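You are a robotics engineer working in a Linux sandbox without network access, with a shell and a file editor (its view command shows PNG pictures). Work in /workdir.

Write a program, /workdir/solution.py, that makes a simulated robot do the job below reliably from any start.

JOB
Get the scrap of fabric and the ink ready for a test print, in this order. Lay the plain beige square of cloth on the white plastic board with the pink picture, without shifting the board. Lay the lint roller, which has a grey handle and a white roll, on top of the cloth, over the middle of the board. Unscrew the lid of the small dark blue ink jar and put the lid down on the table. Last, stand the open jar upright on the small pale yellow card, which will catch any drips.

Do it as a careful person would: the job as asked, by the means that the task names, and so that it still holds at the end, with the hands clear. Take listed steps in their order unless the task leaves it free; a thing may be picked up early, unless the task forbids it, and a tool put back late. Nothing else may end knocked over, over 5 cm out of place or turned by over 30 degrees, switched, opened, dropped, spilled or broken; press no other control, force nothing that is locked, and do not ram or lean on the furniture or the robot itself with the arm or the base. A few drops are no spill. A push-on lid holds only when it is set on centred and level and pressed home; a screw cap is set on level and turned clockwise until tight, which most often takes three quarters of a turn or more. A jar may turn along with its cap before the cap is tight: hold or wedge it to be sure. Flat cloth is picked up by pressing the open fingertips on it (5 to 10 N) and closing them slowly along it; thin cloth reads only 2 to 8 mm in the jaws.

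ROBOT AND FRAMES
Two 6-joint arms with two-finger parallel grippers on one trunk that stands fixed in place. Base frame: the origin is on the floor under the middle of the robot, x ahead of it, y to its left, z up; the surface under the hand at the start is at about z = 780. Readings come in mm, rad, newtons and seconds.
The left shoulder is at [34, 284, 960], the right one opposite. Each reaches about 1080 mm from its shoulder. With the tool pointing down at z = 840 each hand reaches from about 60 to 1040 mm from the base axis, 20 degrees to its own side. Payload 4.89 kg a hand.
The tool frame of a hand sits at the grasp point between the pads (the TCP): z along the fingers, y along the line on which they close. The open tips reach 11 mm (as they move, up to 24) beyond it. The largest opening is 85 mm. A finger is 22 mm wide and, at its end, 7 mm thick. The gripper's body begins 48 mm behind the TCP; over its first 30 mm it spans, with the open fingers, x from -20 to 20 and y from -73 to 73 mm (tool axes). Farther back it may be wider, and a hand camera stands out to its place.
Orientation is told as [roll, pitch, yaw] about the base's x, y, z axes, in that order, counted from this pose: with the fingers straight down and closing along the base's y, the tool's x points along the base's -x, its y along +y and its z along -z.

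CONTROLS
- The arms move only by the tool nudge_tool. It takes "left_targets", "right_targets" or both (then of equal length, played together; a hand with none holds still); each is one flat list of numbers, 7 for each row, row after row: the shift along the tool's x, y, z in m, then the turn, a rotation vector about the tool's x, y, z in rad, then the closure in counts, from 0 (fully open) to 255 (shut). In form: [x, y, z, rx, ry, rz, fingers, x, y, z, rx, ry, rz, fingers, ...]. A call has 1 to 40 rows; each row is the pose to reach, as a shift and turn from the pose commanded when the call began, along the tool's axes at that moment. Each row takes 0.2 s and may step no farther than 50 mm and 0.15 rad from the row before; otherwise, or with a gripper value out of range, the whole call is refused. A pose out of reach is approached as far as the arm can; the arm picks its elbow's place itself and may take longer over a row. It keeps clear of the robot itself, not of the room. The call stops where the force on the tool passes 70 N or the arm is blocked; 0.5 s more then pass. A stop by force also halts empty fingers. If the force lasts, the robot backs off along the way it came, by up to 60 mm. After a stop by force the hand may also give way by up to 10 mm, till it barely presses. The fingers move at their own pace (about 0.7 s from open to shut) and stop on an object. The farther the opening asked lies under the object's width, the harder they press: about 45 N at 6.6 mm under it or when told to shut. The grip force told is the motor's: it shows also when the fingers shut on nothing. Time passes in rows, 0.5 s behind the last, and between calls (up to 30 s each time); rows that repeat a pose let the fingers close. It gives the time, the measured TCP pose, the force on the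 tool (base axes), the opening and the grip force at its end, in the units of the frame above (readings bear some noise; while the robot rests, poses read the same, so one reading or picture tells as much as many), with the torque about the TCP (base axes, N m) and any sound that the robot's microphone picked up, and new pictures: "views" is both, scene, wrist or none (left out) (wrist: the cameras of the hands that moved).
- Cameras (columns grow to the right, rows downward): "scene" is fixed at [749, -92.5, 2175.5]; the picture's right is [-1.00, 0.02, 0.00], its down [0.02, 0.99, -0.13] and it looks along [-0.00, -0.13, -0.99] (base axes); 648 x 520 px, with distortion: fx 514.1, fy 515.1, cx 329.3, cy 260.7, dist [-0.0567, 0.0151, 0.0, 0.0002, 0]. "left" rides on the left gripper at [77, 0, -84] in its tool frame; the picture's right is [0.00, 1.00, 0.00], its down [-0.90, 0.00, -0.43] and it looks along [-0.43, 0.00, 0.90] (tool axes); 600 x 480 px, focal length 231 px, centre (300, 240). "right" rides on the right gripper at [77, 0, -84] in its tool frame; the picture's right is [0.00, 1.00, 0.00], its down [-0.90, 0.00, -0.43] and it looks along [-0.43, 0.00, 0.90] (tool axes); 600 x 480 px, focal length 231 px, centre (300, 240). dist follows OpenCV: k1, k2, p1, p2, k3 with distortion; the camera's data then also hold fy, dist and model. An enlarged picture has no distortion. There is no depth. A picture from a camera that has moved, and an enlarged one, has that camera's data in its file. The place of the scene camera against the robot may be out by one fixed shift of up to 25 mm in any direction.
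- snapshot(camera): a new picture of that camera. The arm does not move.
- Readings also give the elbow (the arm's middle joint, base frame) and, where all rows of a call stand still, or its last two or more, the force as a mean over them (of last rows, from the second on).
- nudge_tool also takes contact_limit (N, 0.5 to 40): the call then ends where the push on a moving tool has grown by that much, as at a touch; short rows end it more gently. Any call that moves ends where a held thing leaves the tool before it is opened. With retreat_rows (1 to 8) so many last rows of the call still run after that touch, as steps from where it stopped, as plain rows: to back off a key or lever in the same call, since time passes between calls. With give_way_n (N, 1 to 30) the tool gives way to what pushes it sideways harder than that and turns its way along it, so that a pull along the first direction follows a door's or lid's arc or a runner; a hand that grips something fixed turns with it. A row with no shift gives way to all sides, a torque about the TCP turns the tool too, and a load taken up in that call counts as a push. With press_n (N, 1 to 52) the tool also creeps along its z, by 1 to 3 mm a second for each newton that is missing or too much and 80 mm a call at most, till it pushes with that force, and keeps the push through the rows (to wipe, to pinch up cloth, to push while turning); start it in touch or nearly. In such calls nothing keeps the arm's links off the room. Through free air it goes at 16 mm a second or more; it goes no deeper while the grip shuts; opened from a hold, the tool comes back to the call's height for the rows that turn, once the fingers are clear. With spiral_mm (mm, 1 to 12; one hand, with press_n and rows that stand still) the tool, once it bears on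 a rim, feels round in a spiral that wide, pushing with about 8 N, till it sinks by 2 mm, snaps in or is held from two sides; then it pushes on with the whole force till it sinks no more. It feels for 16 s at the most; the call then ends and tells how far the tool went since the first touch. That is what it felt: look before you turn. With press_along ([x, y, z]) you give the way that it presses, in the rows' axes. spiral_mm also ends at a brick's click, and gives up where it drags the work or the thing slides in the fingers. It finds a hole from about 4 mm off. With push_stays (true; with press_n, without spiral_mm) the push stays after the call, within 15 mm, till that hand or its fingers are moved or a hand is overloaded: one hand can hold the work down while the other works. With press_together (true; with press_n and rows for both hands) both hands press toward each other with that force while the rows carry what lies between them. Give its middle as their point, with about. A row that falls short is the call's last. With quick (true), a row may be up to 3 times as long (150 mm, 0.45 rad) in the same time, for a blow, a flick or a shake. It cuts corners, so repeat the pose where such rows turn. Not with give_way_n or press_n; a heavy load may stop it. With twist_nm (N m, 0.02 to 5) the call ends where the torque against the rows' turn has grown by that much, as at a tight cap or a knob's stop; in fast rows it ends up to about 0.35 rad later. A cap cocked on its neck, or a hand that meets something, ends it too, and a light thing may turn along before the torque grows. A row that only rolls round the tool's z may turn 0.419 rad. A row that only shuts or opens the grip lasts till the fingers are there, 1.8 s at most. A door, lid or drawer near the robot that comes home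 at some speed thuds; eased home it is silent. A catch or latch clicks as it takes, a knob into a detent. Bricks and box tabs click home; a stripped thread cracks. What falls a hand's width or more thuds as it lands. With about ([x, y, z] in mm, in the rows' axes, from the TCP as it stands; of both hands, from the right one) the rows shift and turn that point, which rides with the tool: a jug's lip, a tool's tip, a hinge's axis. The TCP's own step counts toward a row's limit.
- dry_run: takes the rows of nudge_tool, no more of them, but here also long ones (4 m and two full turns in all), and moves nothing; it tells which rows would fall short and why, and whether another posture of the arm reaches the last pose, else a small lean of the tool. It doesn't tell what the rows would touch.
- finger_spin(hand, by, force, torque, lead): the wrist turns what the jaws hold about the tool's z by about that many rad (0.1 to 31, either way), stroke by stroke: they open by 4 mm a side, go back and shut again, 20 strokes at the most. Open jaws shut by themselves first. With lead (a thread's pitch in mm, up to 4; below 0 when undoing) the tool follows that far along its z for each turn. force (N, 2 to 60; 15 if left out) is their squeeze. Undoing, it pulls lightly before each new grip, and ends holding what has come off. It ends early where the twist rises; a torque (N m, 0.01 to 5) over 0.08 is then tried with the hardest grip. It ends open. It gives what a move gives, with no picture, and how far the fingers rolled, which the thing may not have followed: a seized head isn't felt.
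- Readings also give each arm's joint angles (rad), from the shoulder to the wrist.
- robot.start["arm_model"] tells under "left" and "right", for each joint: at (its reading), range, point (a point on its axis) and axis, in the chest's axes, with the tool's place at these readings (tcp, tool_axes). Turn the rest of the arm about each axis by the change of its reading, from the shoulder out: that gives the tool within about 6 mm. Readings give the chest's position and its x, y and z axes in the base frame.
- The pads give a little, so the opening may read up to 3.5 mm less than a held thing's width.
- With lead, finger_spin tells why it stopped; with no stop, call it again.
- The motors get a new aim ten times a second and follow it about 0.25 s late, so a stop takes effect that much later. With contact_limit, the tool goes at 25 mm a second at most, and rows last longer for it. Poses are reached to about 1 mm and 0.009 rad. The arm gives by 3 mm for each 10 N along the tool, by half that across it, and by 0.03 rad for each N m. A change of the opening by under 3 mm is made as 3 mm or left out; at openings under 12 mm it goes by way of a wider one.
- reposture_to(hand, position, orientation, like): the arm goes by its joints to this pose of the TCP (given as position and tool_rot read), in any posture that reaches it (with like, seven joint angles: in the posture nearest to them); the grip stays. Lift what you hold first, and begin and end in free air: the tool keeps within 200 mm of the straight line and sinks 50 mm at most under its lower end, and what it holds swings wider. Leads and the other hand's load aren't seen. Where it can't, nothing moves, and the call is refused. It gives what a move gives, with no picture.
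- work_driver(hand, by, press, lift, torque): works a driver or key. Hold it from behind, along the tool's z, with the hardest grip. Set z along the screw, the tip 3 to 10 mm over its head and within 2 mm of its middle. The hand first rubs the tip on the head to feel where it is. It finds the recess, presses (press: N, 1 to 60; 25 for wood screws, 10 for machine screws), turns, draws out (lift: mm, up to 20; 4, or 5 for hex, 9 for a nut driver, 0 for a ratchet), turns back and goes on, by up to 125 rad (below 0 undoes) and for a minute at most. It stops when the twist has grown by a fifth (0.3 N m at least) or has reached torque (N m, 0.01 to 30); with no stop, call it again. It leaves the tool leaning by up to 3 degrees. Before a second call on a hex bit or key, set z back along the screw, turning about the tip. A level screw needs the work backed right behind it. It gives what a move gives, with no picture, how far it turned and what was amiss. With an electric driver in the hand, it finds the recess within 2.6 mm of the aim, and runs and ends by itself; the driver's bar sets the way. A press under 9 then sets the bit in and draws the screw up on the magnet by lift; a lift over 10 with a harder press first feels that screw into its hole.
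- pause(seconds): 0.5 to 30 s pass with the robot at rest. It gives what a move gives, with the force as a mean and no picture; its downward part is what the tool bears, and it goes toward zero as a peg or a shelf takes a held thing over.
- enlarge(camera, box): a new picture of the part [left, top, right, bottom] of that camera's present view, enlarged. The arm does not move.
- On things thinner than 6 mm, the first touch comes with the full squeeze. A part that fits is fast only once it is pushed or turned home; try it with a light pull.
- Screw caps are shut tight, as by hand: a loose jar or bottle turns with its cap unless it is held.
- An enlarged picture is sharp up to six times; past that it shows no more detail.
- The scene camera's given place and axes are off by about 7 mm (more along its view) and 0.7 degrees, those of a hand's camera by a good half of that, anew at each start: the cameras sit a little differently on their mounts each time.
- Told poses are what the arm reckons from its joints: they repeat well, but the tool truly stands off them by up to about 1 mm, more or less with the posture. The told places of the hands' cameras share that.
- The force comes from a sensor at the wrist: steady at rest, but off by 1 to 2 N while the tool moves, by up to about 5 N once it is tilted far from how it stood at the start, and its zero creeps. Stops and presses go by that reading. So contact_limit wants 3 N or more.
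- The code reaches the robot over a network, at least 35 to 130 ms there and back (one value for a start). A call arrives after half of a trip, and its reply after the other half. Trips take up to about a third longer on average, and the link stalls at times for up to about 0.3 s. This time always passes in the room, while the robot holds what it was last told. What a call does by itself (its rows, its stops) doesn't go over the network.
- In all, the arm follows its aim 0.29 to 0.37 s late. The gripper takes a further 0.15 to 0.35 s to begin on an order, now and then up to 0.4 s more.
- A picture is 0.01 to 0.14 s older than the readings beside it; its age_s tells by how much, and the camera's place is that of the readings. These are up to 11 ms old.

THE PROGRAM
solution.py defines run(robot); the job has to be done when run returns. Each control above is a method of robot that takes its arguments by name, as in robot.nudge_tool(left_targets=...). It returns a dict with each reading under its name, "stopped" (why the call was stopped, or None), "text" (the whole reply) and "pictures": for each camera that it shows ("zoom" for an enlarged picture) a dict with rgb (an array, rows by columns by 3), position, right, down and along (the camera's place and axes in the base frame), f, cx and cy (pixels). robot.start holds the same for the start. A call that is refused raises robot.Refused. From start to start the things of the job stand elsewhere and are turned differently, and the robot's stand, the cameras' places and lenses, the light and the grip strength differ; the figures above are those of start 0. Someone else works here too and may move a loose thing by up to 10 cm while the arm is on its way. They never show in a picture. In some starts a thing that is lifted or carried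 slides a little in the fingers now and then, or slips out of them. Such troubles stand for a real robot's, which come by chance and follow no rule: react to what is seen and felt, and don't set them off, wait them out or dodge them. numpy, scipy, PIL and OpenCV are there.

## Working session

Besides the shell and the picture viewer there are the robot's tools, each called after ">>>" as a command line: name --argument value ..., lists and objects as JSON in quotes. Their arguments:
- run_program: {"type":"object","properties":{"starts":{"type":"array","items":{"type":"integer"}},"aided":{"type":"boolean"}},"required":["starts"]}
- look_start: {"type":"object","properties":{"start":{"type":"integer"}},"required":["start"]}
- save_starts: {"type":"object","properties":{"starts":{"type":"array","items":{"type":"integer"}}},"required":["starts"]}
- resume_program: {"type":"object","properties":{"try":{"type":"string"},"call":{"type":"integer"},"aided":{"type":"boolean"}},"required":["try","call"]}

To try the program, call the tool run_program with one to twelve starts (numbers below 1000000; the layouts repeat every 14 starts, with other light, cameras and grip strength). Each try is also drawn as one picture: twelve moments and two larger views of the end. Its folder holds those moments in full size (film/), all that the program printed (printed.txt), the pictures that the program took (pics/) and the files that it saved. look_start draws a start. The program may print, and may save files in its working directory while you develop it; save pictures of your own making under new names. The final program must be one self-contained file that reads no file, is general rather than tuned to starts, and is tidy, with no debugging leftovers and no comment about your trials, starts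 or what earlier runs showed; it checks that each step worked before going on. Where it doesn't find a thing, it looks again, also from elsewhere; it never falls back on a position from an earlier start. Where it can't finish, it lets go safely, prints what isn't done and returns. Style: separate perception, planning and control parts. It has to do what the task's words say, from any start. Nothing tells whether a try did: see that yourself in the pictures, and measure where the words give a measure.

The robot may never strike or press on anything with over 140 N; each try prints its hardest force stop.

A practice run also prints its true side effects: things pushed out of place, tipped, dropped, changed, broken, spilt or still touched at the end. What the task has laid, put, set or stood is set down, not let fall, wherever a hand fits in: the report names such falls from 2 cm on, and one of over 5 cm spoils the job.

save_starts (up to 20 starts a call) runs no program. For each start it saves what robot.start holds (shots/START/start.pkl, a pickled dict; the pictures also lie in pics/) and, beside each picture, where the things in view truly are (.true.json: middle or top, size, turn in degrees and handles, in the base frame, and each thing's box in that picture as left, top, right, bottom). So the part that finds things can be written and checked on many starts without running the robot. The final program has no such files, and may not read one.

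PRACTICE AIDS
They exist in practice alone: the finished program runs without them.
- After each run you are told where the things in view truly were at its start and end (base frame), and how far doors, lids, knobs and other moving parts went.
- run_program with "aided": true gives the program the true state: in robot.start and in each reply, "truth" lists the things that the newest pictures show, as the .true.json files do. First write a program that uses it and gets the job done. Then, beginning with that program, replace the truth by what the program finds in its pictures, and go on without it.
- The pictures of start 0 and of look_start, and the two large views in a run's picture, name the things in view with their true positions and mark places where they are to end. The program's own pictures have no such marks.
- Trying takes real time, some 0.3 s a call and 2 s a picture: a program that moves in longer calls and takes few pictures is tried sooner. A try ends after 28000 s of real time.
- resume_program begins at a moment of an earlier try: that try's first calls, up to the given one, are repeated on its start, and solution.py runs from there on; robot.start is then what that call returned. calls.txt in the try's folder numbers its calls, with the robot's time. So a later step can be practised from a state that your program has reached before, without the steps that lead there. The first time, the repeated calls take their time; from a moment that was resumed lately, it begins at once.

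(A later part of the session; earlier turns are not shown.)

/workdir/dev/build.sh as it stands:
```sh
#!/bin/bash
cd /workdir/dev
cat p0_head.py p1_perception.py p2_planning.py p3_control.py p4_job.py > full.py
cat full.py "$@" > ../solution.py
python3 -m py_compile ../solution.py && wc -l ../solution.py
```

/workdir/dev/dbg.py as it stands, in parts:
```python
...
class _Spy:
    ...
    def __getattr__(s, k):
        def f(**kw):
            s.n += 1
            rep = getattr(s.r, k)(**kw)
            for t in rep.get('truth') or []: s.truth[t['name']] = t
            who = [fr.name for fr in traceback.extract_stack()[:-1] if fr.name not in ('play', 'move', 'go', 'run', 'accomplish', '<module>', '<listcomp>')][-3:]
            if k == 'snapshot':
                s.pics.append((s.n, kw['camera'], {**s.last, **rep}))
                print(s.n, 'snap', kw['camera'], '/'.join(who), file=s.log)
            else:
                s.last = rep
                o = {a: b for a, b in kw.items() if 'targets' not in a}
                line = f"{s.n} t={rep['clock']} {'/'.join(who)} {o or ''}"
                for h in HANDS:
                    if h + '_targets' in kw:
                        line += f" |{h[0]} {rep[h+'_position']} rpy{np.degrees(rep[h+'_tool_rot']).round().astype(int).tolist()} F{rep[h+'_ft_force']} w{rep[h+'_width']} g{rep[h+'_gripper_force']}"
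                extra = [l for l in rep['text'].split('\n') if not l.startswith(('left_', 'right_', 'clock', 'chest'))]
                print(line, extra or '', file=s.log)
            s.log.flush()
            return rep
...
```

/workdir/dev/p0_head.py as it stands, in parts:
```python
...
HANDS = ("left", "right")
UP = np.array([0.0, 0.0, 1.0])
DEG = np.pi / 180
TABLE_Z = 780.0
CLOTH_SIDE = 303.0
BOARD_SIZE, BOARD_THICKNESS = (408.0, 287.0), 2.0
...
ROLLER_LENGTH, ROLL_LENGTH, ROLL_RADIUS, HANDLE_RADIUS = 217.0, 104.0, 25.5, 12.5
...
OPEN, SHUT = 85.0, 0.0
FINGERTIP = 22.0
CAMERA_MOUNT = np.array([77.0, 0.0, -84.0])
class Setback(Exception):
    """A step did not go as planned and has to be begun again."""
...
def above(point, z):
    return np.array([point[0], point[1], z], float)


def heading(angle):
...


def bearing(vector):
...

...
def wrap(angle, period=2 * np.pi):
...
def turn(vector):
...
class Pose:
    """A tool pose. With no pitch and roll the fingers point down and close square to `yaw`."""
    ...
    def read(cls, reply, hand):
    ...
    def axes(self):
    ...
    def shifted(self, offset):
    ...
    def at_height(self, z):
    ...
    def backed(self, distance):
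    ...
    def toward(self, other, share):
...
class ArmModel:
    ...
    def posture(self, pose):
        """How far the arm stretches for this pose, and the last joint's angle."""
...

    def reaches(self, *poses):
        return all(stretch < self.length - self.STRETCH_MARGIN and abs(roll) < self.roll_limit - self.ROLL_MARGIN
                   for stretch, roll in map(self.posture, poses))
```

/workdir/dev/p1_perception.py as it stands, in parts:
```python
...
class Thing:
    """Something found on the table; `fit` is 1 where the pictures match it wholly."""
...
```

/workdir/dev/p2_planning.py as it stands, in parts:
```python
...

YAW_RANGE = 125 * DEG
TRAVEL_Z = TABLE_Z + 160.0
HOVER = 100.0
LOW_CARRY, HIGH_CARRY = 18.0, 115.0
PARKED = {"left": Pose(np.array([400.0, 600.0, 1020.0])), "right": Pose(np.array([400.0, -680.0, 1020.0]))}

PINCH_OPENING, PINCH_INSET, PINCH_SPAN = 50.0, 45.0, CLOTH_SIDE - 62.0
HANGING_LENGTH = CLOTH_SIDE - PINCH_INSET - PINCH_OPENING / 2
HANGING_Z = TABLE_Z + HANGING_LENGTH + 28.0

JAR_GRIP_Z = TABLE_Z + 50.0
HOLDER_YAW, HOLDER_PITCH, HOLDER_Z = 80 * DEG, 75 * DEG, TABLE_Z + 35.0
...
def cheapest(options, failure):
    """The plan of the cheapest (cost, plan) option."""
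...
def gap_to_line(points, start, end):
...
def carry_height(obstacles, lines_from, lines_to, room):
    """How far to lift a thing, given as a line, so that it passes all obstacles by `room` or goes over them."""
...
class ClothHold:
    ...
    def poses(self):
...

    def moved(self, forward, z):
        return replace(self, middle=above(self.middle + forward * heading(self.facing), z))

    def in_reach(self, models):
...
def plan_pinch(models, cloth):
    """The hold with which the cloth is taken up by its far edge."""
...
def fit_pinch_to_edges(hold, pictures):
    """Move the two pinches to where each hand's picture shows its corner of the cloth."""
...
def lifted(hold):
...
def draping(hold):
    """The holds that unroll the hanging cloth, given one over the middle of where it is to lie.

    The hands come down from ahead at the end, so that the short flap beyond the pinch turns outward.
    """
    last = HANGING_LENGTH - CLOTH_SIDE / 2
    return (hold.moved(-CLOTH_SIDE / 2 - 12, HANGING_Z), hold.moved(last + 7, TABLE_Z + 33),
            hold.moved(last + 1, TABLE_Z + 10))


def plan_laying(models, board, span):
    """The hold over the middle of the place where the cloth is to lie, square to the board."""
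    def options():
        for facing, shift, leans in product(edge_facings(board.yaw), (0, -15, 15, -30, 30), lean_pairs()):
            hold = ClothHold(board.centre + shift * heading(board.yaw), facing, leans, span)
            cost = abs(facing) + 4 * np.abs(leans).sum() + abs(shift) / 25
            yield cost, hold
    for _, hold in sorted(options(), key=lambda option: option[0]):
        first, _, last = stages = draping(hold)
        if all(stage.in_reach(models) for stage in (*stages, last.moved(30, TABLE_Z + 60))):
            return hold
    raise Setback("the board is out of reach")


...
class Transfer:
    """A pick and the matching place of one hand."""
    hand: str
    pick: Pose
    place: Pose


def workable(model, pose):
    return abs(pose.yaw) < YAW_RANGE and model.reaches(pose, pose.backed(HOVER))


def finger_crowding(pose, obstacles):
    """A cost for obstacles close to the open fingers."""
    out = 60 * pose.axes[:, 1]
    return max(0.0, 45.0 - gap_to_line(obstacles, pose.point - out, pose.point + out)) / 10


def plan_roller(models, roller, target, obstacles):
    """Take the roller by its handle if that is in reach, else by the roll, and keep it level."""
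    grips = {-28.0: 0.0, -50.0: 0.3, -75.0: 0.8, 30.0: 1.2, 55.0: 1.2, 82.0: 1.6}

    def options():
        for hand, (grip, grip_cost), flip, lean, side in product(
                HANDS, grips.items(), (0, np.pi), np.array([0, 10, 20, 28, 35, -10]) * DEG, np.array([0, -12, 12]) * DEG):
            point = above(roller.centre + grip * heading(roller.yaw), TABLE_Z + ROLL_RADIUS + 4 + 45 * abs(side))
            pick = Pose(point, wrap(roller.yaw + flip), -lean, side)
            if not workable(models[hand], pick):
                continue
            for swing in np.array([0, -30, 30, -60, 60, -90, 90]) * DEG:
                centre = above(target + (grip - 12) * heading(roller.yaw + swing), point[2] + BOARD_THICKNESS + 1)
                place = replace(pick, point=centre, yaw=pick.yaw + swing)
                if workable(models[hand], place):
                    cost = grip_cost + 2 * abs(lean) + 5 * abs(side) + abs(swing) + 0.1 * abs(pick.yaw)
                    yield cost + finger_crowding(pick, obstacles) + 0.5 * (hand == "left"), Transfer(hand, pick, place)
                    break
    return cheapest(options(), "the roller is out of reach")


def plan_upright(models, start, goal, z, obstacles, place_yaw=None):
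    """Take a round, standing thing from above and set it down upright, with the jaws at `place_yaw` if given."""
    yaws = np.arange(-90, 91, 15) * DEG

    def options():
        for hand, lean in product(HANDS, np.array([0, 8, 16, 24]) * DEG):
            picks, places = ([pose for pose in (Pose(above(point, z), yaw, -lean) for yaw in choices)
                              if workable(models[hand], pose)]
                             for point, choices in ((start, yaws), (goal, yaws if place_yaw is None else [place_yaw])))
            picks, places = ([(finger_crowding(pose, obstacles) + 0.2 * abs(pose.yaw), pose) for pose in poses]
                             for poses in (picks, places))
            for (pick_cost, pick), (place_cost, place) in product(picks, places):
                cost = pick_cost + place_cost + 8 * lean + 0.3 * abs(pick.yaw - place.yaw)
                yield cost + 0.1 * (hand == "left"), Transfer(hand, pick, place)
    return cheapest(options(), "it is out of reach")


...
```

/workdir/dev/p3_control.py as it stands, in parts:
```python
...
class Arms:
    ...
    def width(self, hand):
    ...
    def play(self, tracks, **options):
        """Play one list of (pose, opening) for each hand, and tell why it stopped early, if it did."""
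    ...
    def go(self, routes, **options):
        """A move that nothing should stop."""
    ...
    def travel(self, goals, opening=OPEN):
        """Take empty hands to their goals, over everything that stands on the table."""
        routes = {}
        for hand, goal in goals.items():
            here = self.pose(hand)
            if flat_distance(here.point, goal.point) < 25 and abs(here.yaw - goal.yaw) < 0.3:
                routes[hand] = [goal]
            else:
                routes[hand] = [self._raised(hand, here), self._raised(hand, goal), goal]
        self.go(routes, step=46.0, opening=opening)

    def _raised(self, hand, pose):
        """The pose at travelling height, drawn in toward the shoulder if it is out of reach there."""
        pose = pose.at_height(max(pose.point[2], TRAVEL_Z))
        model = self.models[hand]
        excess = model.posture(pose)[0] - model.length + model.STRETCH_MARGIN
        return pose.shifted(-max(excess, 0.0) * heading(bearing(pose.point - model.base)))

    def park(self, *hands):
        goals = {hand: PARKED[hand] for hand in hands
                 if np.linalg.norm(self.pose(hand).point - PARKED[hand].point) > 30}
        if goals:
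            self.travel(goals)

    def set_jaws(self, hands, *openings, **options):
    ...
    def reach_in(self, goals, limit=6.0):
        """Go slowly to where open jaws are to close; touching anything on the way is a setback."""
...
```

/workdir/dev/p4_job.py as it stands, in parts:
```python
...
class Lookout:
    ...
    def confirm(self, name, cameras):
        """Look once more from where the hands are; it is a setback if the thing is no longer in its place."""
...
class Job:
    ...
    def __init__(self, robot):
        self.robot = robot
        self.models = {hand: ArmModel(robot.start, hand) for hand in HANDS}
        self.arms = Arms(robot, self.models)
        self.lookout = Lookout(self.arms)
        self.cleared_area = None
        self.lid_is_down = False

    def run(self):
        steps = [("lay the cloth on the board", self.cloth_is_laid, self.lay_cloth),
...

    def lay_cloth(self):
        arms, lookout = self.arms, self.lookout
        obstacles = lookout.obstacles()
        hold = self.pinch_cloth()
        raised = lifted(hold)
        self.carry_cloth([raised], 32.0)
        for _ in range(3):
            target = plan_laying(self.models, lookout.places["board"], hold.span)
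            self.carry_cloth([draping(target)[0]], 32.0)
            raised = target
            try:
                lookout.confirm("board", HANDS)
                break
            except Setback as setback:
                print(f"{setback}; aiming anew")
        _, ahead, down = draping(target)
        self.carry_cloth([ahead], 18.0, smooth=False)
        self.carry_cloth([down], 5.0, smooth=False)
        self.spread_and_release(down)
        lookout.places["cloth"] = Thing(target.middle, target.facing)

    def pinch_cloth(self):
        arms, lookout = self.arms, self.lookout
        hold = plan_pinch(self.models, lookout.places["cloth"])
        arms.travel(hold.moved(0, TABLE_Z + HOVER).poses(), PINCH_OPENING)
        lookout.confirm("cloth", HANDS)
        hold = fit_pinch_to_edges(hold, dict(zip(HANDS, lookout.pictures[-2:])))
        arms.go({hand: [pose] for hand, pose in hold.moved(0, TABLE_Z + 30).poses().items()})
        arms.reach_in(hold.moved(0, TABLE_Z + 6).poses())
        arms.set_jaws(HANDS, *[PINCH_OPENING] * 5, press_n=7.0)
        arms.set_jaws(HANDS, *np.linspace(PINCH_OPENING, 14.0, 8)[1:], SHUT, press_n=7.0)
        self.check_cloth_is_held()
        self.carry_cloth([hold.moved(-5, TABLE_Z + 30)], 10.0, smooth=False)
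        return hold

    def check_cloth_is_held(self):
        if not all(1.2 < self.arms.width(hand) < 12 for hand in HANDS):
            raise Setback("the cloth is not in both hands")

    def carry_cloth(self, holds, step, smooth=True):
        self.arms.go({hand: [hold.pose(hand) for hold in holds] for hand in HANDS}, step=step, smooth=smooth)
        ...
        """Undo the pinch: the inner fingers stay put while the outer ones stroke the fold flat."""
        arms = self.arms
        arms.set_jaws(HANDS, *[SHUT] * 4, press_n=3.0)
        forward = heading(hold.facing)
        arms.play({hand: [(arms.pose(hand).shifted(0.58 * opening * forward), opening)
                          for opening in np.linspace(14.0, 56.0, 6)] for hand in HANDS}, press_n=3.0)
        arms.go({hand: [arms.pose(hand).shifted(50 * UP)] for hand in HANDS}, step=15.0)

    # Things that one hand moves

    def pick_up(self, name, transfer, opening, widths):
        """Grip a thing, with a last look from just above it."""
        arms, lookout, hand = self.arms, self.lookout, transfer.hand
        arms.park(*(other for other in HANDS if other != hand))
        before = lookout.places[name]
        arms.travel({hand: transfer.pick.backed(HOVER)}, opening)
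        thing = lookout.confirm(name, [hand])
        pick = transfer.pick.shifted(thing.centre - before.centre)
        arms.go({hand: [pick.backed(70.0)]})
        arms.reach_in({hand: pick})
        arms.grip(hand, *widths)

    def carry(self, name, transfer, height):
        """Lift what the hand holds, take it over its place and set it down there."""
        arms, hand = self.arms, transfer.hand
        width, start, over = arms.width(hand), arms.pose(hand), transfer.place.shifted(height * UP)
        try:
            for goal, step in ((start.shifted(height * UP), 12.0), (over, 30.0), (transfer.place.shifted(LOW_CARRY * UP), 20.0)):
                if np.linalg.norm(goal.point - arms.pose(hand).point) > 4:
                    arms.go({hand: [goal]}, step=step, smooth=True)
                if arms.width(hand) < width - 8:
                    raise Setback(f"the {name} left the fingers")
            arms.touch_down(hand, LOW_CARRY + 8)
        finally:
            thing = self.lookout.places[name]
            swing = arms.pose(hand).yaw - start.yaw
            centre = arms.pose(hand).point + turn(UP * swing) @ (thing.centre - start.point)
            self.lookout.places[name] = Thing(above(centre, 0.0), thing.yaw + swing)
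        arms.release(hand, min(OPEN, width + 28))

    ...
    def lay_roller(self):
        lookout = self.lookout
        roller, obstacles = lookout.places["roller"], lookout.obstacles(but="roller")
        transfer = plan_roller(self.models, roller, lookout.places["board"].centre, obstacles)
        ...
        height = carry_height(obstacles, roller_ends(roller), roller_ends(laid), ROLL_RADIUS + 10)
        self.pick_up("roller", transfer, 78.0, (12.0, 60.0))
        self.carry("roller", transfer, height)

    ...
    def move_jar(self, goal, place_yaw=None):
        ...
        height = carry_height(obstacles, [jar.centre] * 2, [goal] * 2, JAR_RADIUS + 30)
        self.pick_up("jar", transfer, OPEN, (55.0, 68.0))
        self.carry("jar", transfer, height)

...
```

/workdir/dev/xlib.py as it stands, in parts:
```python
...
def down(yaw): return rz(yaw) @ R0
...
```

```bash
cd /workdir/dev && python3 - <<'EOF'
s=open('p2_planning.py').read()
s=s.replace("YAW_RANGE = 125 * DEG","YAW_RANGE = 172 * DEG")
a=s.index('def workable'); b=s.index('def plan_upright')
s=s[:a]+'''def workable(model, pose):
    return abs(pose.yaw) < YAW_RANGE and model.reaches(pose, pose.backed(HOVER), pose.shifted(HIGH_CARRY * UP))


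def crowding(pose, obstacles):
    """A cost for obstacles close to the open fingers, or under the hand and its camera where these come low."""
    out = 60 * pose.axes[:, 1]
    cost = max(0.0, 45.0 - gap_to_line(obstacles, pose.point - out, pose.point + out)) / 10
    for part in (CAMERA_MOUNT, [0.0, 55.0, -70.0], [0.0, -55.0, -70.0], [0.0, 0.0, -130.0]):
        point = pose.point + pose.axes @ part
        if point[2] < TABLE_Z + CLUTTER_HEIGHT + 20:
            cost += max(0.0, 45.0 - gap_to_line(obstacles, point, point)) / 20
    return cost


def roller_grip(roller, grip, flip, pitch, roll):
    """The pose and the opening for a grip at `grip` along the roller's axis, with the fingertips off the table."""
    opening = OPEN if grip > 0 else 2 * HANDLE_RADIUS + 37
    pose = Pose(above(roller.centre + grip * heading(roller.yaw), TABLE_Z + ROLL_RADIUS), wrap(roller.yaw + flip), pitch, roll)
    drops = np.abs(pose.axes[2])
    short = drops @ [11.0, min(opening / 2, 35.0) + 7, FINGERTIP] + 3.0 - ROLL_RADIUS
    return pose.backed(max(3.0, short / drops[2])), opening


def plan_roller(models, roller, target, obstacles):
    """Take the roller by its handle if that is in reach, else by the roll, and keep it level."""
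    grips = {-28.0: 0.0, -50.0: 0.3, -75.0: 0.8, 30.0: 1.2, 55.0: 1.2, 82.0: 1.6}
    pitches, rolls = np.array([-20, -10, 0, 10, 20, 28, 35, 42, 50]) * DEG, np.array([0, -12, 12, -22, 22]) * DEG

    def options():
        for hand, (grip, grip_cost), flip, pitch, roll in product(HANDS, grips.items(), (0, np.pi), pitches, rolls):
            pick, opening = roller_grip(roller, grip, flip, pitch, roll)
            if not workable(models[hand], pick):
                continue
            for swing in np.array([0, -30, 30, -60, 60, -90, 90]) * DEG:
                offset = turn(UP * swing) @ (pick.point - roller.centre - ROLLER_AIM * heading(roller.yaw))
                place = replace(pick, point=target + offset + (BOARD_THICKNESS + 1) * UP, yaw=pick.yaw + swing)
                if workable(models[hand], place):
                    cost = grip_cost + 2 * abs(pitch) + 5 * abs(roll) + abs(swing) + 0.1 * abs(pick.yaw)
                    yield cost + crowding(pick, obstacles) + 0.5 * (hand == "left"), Transfer(hand, pick, place, opening)
                    break
    return cheapest(options(), "the roller is out of reach")


'''+s[b:]
s=s.replace("finger_crowding","crowding")
s=s.replace('''    pick: Pose
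    place: Pose
''','''    pick: Pose
    place: Pose
    opening: float = OPEN
''')
s=s.replace("LOW_CARRY, HIGH_CARRY = 18.0, 115.0\n","CLUTTER_HEIGHT = 100.0\nLOW_CARRY, HIGH_CARRY = 18.0, CLUTTER_HEIGHT + 15.0\n")
s=s.replace("JAR_GRIP_Z = TABLE_Z + 50.0","ROLLER_AIM = 12.0\n\nJAR_GRIP_Z = TABLE_Z + 50.0")
s=s.replace('''    return (hold.moved(-CLOTH_SIDE / 2 - 12, HANGING_Z), hold.moved(last + 7, TABLE_Z + 33),
            hold.moved(last + 1, TABLE_Z + 10))
''','''    return (hold.moved(-CLOTH_SIDE / 2 - 12, HANGING_Z), hold.moved(last + 7, TABLE_Z + 33),
            hold.moved(last + 1, TABLE_Z + 10), hold.moved(last + 1, TABLE_Z + 5))
''')
s=s.replace("        first, _, last = stages = draping(hold)\n        if all(stage.in_reach(models) for stage in (*stages, last.moved(30, TABLE_Z + 60))):","        stages = draping(hold)\n        if all(stage.in_reach(models) for stage in (*stages, stages[-1].moved(30, TABLE_Z + 60))):")
open('p2_planning.py','w').write(s)

s=open('p3_control.py').read()
s=s.replace('''                routes[hand] = [self._raised(hand, here), self._raised(hand, goal), goal]
''','''                routes[hand] = [self._raised(hand, here.toward(goal, share)) for share in np.linspace(0, 1, 4)] + [goal]
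''')
open('p3_control.py','w').write(s)

s=open('dbg.py').read()
s=s.replace("if not l.startswith(('left_', 'right_', 'clock', 'chest'))]","if not l.startswith(('left_', 'right_', 'clock', 'chest')) and 'joints allow' not in l]")
open('dbg.py','w').write(s)

s=open('p4_job.py').read()
a=s.index('    def lay_cloth(self):'); b=s.index('    # Things that one hand moves')
s=s[:a]+'''    def lay_cloth(self):
        lookout = self.lookout
        obstacles = lookout.obstacles()
        hold = lifted(self.pinch_cloth())
        self.carry_cloth([hold], 32.0)
        for _ in range(3):
            target = plan_laying(self.models, lookout.places["board"], hold.span)
            hanging, ahead, *down = draping(target)
            rise = carry_height(obstacles, hold.edge(), hanging.edge(), 30.0) - LOW_CARRY
            over = [stage.moved(0, HANGING_Z + rise) for stage in (hold, hanging)] if rise else []
            self.carry_cloth([*over, hanging], 32.0)
            hold = hanging
            try:
                lookout.confirm("board", HANDS)
                break
            except Setback as setback:
                print(f"{setback}; aiming anew")
        self.carry_cloth([ahead], 18.0, smooth=False)
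        self.carry_cloth(down, 4.0, smooth=False)
        self.spread_and_release(down[-1])
        lookout.places["cloth"] = Thing(target.middle, target.facing)

    def pinch_cloth(self):
        arms, lookout = self.arms, self.lookout
        hold = plan_pinch(self.models, lookout.places["cloth"])
        arms.travel(hold.moved(0, TABLE_Z + HOVER).poses(), PINCH_OPENING)
        lookout.confirm("cloth", HANDS)
        hold = fit_pinch_to_edges(hold, dict(zip(HANDS, lookout.pictures[-2:])))
        arms.go({hand: [pose] for hand, pose in hold.moved(0, TABLE_Z + 30).poses().items()})
        arms.reach_in(hold.moved(0, TABLE_Z + 6).poses())
        arms.set_jaws(HANDS, *[PINCH_OPENING] * 5, press_n=7.0)
        arms.set_jaws(HANDS, *np.linspace(PINCH_OPENING, 14.0, 8)[1:], SHUT, press_n=7.0)
        self.check_cloth_is_held()
        hold = replace(hold, span=hold.span - CLOTH_SLACK)
        self.carry_cloth([hold.moved(-5, TABLE_Z + 30)], 10.0, smooth=False)
        return hold

    def check_cloth_is_held(self):
        if not all(1.2 < self.arms.width(hand) < 12 for hand in HANDS):
            raise Setback("the cloth is not in both hands")

    def carry_cloth(self, holds, step, smooth=True):
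        self.arms.go({hand: [hold.pose(hand) for hold in holds] for hand in HANDS}, step=step, smooth=smooth)
        self.check_cloth_is_held()

    def spread_and_release(self, hold):
        """Undo the pinch: the inner fingers stay put while the outer ones stroke the fold flat."""
        arms = self.arms
        stages = [(hold.moved(share * PINCH_OPENING / 2, hold.middle[2] - 2 * share), share * PINCH_OPENING)
                  for share in np.linspace(0, 1, 9)[1:]]
        arms.play({hand: [(stage.pose(hand), opening) for stage, opening in stages] for hand in HANDS})
        arms.go({hand: [arms.pose(hand).shifted(50 * UP)] for hand in HANDS}, step=15.0)

'''+s[b:]
s=s.replace("def pick_up(self, name, transfer, opening, widths):","def pick_up(self, name, transfer, widths):")
s=s.replace("arms.travel({hand: transfer.pick.backed(HOVER)}, opening)","arms.travel({hand: transfer.pick.backed(HOVER)}, transfer.opening)")
s=s.replace('self.pick_up("roller", transfer, 78.0, (12.0, 60.0))','self.pick_up("roller", transfer, (12.0, 60.0))')
s=s.replace('self.pick_up("jar", transfer, OPEN, (55.0, 68.0))','self.pick_up("jar", transfer, (55.0, 68.0))')
s=s.replace("        self.lid_is_down = False\n\n    def run","        self.jar_open = False\n        self.lid_is_down = False\n\n    def run")
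open('p4_job.py','w').write(s)

s=open('p2_planning.py').read()
s=s.replace('''    def moved(self, forward, z):''','''    def edge(self):
        return [self.middle + side * CLOTH_SIDE / 2 * heading(self.facing + np.pi / 2) for side in (-1, 1)]

    def moved(self, forward, z):''')
s=s.replace("HANGING_LENGTH = CLOTH_SIDE","CLOTH_SLACK = 3.5\nHANGING_LENGTH = CLOTH_SIDE")
open('p2_planning.py','w').write(s)
EOF
./build.sh dbg.py && python3 t_plan.py
```

```text
1176 ../solution.py
0 pinch [-1, 0, 0] lay [13, 0, 0] [0. 0.] roller right 31 [13, -10, 0, 13] jar right [0, 0] card left [0, 0, 0] hold True 0.4
1 pinch [-1, 0, 0] lay [8, 0, 0] [0. 0.] roller right -28 [-74, 0, 0, -74] jar right [0, 0] card left [0, 0, 0] hold True 0.6
2 pinch [-1, 0, 0] lay [10, 0, 0] [0. 0.] roller right -28 [-58, 0, 0, -58] jar right [0, 0] card left [0, 0, 0] hold True 0.5
3 pinch [-1, 0, 0] lay [-1, 0, 0] [0. 0.] roller right 57 [153, 50, 0, 153] jar right [0, 0] card left [0, 0, 0] hold True 0.3
4 pinch [-1, 0, 0] lay [-4, 0, 0] [0. 0.] roller right -27 [-11, -20, 0, -11] jar right [0, 0] card left [0, 0, 0] hold True 0.4
5 pinch [-1, 0, 0] lay [0, 0, 0] [0. 0.] roller right -29 [26, -10, 0, 26] jar right [0, 0] card left [0, 0, 0] hold True 0.4
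6 pinch [-1, 0, 0] lay [-15, 0, 0] [0. 0.] roller right -27 [52, -20, 0, 52] jar right [0, 0] card left [0, 0, 0] hold True 0.4
7 pinch [-1, 0, 0] lay [-17, 8, 0] [0. 0.] roller right 56 [-5, -10, 0, -5] jar right [0, 0] card left [0, 0, 0] hold True 0.3
8 pinch [-1, 0, 0] lay [-2, 0, 0] [0. 0.] roller right -28 [-15, 0, 0, -15] jar right [0, 0] card left [0, 0, 0] hold True 0.5
9 pinch [-1, 0, 0] lay [3, 0, 0] [0. 0.] roller right -28 [-5, 0, 0, -5] jar right [0, 0] card left [0, 0, 0] hold True 0.3
10 pinch [-1, 0, 0] lay [-7, 0, 0] [0. 0.] roller right -27 [27, -10, 0, 27] jar right [0, 0] card left [0, 0, 0] hold True 0.4
11 pinch [-1, 0, 0] lay [0, 0, 0] [0. 0.] roller right -28 [-16, 0, 0, -16] jar right [0, 0] card left [0, 0, 0] hold True 0.5
12 pinch [-1, 0, 0] lay [-28, 0, 0] [0. 0.] roller right -51 [-7, -20, 0, -7] jar right [0, 0] card left [0, 0, 0] hold True 0.3
13 pinch [-1, 0, 0] lay [0, 8, 0] [0. 0.] roller right -28 [27, 0, 0, 27] jar right [0, 0] card left [0, 0, 0] hold True 0.6
```

```bash
cd /workdir/dev && python3 - <<'EOF'
s=open('p2_planning.py').read()
s=s.replace("pose.backed(HOVER), pose.shifted(HIGH_CARRY * UP))","pose.backed(HOVER), pose.shifted(LOW_CARRY * UP))")
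s=s.replace('''    """The pose and the opening for a grip at `grip` along the roller's axis, with the fingertips off the table."""''','''    """The pose and opening for a grip at `grip` along the axis, with the tips off the table and the palm off the roll."""''')
s=s.replace('''    short = drops @ [11.0, min(opening / 2, 35.0) + 7, FINGERTIP] + 3.0 - ROLL_RADIUS
    return pose.backed(max(3.0, short / drops[2])), opening
''','''    for_tips = drops @ [11.0, min(opening / 2, 35.0) + 7, FINGERTIP] + 3.0 - ROLL_RADIUS
    for_palm = drops @ [20.0, 0.0, -PALM] + 3.0 + ROLL_RADIUS
    return pose.backed(max(3.0, for_tips / drops[2], for_palm / drops[2])), opening
''')
s=s.replace("28, 35, 42, 50]","28, 35, 42]")
open('p2_planning.py','w').write(s)
s=open('p0_head.py').read()
s=s.replace("FINGERTIP = 22.0","FINGERTIP, PALM = 22.0, 48.0")
s=s.replace('''    def reaches(self''','''    def drawn_in(self, pose):
        """The pose itself, or one nearer to the shoulder if it is out of reach."""
        excess = self.posture(pose)[0] - self.length + self.STRETCH_MARGIN
        return pose.shifted(-max(excess, 0.0) * heading(bearing(pose.point - self.base)))

    def reaches(self''')
open('p0_head.py','w').write(s)
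s=open('p3_control.py').read()
a=s.index('    def _raised'); b=s.index('    def park')
s=s[:a]+s[b:]
s=s.replace('''                routes[hand] = [self._raised(hand, here.toward(goal, share)) for share in np.linspace(0, 1, 4)] + [goal]
''','''                stages = [here.toward(goal, share) for share in np.linspace(0, 1, 4)]
                raised = [stage.at_height(max(stage.point[2], TRAVEL_Z)) for stage in stages]
                routes[hand] = [*map(self.models[hand].drawn_in, raised), goal]
''')
open('p3_control.py','w').write(s)
s=open('p4_job.py').read()
s=s.replace("                    arms.go({hand: [goal]}, step=step, smooth=True)","                    arms.go({hand: [self.models[hand].drawn_in(goal)]}, step=step, smooth=True)")
open('p4_job.py','w').write(s)
EOF
./build.sh dbg.py && python3 t_plan.py
```

```text
1177 ../solution.py
0 pinch [-1, 0, 0] lay [13, 0, 0] [0. 0.] roller right -27 [13, -20, 0, 13] jar right [0, 0] card left [0, 0, 0] hold True 0.3
1 pinch [-1, 0, 0] lay [8, 0, 0] [0. 0.] roller right -28 [-74, 0, 0, -74] jar right [0, 0] card left [0, 0, 0] hold True 0.6
2 pinch [-1, 0, 0] lay [10, 0, 0] [0. 0.] roller right -28 [-58, 0, 0, -58] jar right [0, 0] card left [0, 0, 0] hold True 0.4
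3 pinch [-1, 0, 0] lay [-1, 0, 0] [0. 0.] roller right 84 [153, 35, 0, 153] jar right [0, 0] card left [0, 0, 0] hold True 0.3
4 pinch [-1, 0, 0] lay [-4, 0, 0] [0. 0.] roller right -27 [-11, -10, 0, -11] jar right [0, 0] card left [0, 0, 0] hold True 0.4
5 pinch [-1, 0, 0] lay [0, 0, 0] [0. 0.] roller right -50 [26, 0, 0, 26] jar right [0, 0] card left [0, 0, 0] hold True 0.4
6 pinch [-1, 0, 0] lay [-15, 0, 0] [0. 0.] roller right -27 [52, -10, 0, 52] jar right [0, 0] card left [0, 0, 0] hold True 0.5
7 pinch [-1, 0, 0] lay [-17, 8, 0] [0. 0.] roller right 56 [-5, -10, 0, -5] jar right [0, 0] card left [0, 0, 0] hold True 0.3
8 pinch [-1, 0, 0] lay [-2, 0, 0] [0. 0.] roller right -28 [-15, 0, 0, -15] jar right [0, 0] card left [0, 0, 0] hold True 0.5
9 pinch [-1, 0, 0] lay [3, 0, 0] [0. 0.] roller right -28 [-5, 0, 0, -5] jar right [0, 0] card left [0, 0, 0] hold True 0.3
10 pinch [-1, 0, 0] lay [-7, 0, 0] [0. 0.] roller right -27 [27, -10, 0, 27] jar right [0, 0] card left [0, 0, 0] hold True 0.4
11 pinch [-1, 0, 0] lay [0, 0, 0] [0. 0.] roller right -28 [-16, 0, 0, -16] jar right [0, 0] card left [0, 0, 0] hold True 0.5
12 pinch [-1, 0, 0] lay [-28, 0, 0] [0. 0.] roller right -29 [-7, -20, 0, -7] jar right [0, 0] card left [0, 0, 0] hold True 0.3
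13 pinch [-1, 0, 0] lay [0, 8, 0] [0. 0.] roller right -28 [27, 0, 0, 27] jar right [0, 0] card left [0, 0, 0] hold True 0.7
```

>>> run_program --starts '[3,0]' --aided true

```text
start 3: the program ran to its end; ended at 224 s after 99 calls; force stops 0; side effects: none; picture: runs/011_start3/film.png
truly, at the start (base frame, mm): calico square middle [551.0, 259.0, 781.0], its own corners [[396.0, 418.0, 781.0], [394.0, 115.0, 781.0], [697.0, 106.0, 781.0], [699.0, 409.0, 781.0]], 100% lying open; plastic board middle [560.0, -162.0, 781.0], turned -91.0 degrees; lint roller middle [1072.0, -136.0, 806.0], turned 153.0 degrees; ink jar middle [760.0, 69.0, 819.0], turned -90.0 degrees; side table top [854.0, -111.0, 780.0], turned -90.0 degrees; swatch card middle [823.0, 220.0, 781.0], turned -119.0 degrees; ink jar lid middle [760.0, 69.0, 854.0], turned -90.0 degrees; stained rag middle [686.0, -597.0, 788.0], its own corners [[508.0, -538.0, 781.0], [603.0, -758.0, 781.0], [863.0, -640.0, 781.0], [757.0, -429.0, 782.0]], 71% lying open; mixing cup middle [916.0, 380.0, 828.0], turned -90.0 degrees
truly, at the end (base frame, mm): calico square middle [570.0, -175.0, 785.0], its own corners [[411.0, -27.0, 782.0], [434.0, -329.0, 781.0], [693.0, -315.0, 782.0], [707.0, -25.0, 782.0]], 93% lying open; plastic board middle [560.0, -162.0, 781.0], turned -91.0 degrees; lint roller middle [1072.0, -136.0, 806.0], turned 153.0 degrees; ink jar middle [760.0, 69.0, 819.0], turned -90.0 degrees; side table top [854.0, -111.0, 780.0], turned -90.0 degrees; swatch card middle [823.0, 220.0, 781.0], turned -119.0 degrees; stained rag middle [686.0, -597.0, 788.0], its own corners [[508.0, -538.0, 781.0], [603.0, -758.0, 781.0], [863.0, -640.0, 781.0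], [757.0, -429.0, 782.0]], 71% lying open
done: lay the cloth on the board
setback (lay the roller on the cloth): the right hand closed to 0 mm
setback (lay the roller on the cloth): the right hand closed to 0 mm
setback (lay the roller on the cloth): the right hand closed to 0 mm
setback (lay the roller on the cloth): the right hand closed to 0 mm
setback (lay the roller on the cloth): the right hand closed to 0 mm
setback (lay the roller on the cloth): the right hand closed to 0 mm
NOT done: lay the roller on the cloth
NOT done: unscrew the lid and put it down
NOT done: stand the jar on the card

start 0: the program ran to its end; ended at 448 s after 214 calls; force stops 0; side effects: none; picture: runs/011_start0/film.png
truly, at the start (base frame, mm): calico square middle [551.0, 159.0, 781.0], its own corners [[396.0, 318.0, 781.0], [394.0, 15.0, 781.0], [697.0, 6.0, 781.0], [699.0, 309.0, 781.0]], 100% lying open; plastic board middle [565.0, -284.0, 781.0], turned -77.0 degrees; lint roller middle [997.0, -229.0, 806.0], turned -167.0 degrees; ink jar middle [794.0, 4.0, 819.0], turned -90.0 degrees; side table top [854.0, -211.0, 780.0], turned -90.0 degrees; swatch card middle [835.0, 167.0, 781.0], turned 149.0 degrees; ink jar lid middle [794.0, 4.0, 854.0], turned -90.0 degrees
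truly, at the end (base frame, mm): calico square middle [559.0, -283.0, 783.0], its own corners [[372.0, -166.0, 781.0], [442.0, -460.0, 782.0], [736.0, -391.0, 782.0], [663.0, -109.0, 782.0]], 100% lying open; plastic board middle [565.0, -284.0, 781.0], turned -77.0 degrees; lint roller middle [580.0, -276.0, 808.0], turned -167.0 degrees; ink jar middle [840.0, 169.0, 820.0], turned -103.0 degrees; side table top [854.0, -211.0, 780.0], turned -90.0 degrees; swatch card middle [835.0, 167.0, 781.0], turned 149.0 degrees; stained rag middle [686.0, -697.0, 788.0], its own corners [[508.0, -638.0, 781.0], [603.0, -858.0, 781.0], [863.0, -740.0, 781.0], [757.0, -529.0, 782.0]], 71% lying open
done: lay the cloth on the board
done: lay the roller on the cloth
done: unscrew the lid and put it down
setback (stand the jar on the card): the card was not found
setback (stand the jar on the card): the card was not found
setback (stand the jar on the card): the card was not found
setback (stand the jar on the card): the card was not found
setback (stand the jar on the card): the card was not found
setback (stand the jar on the card): the card was not found
NOT done: stand the jar on the card
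```

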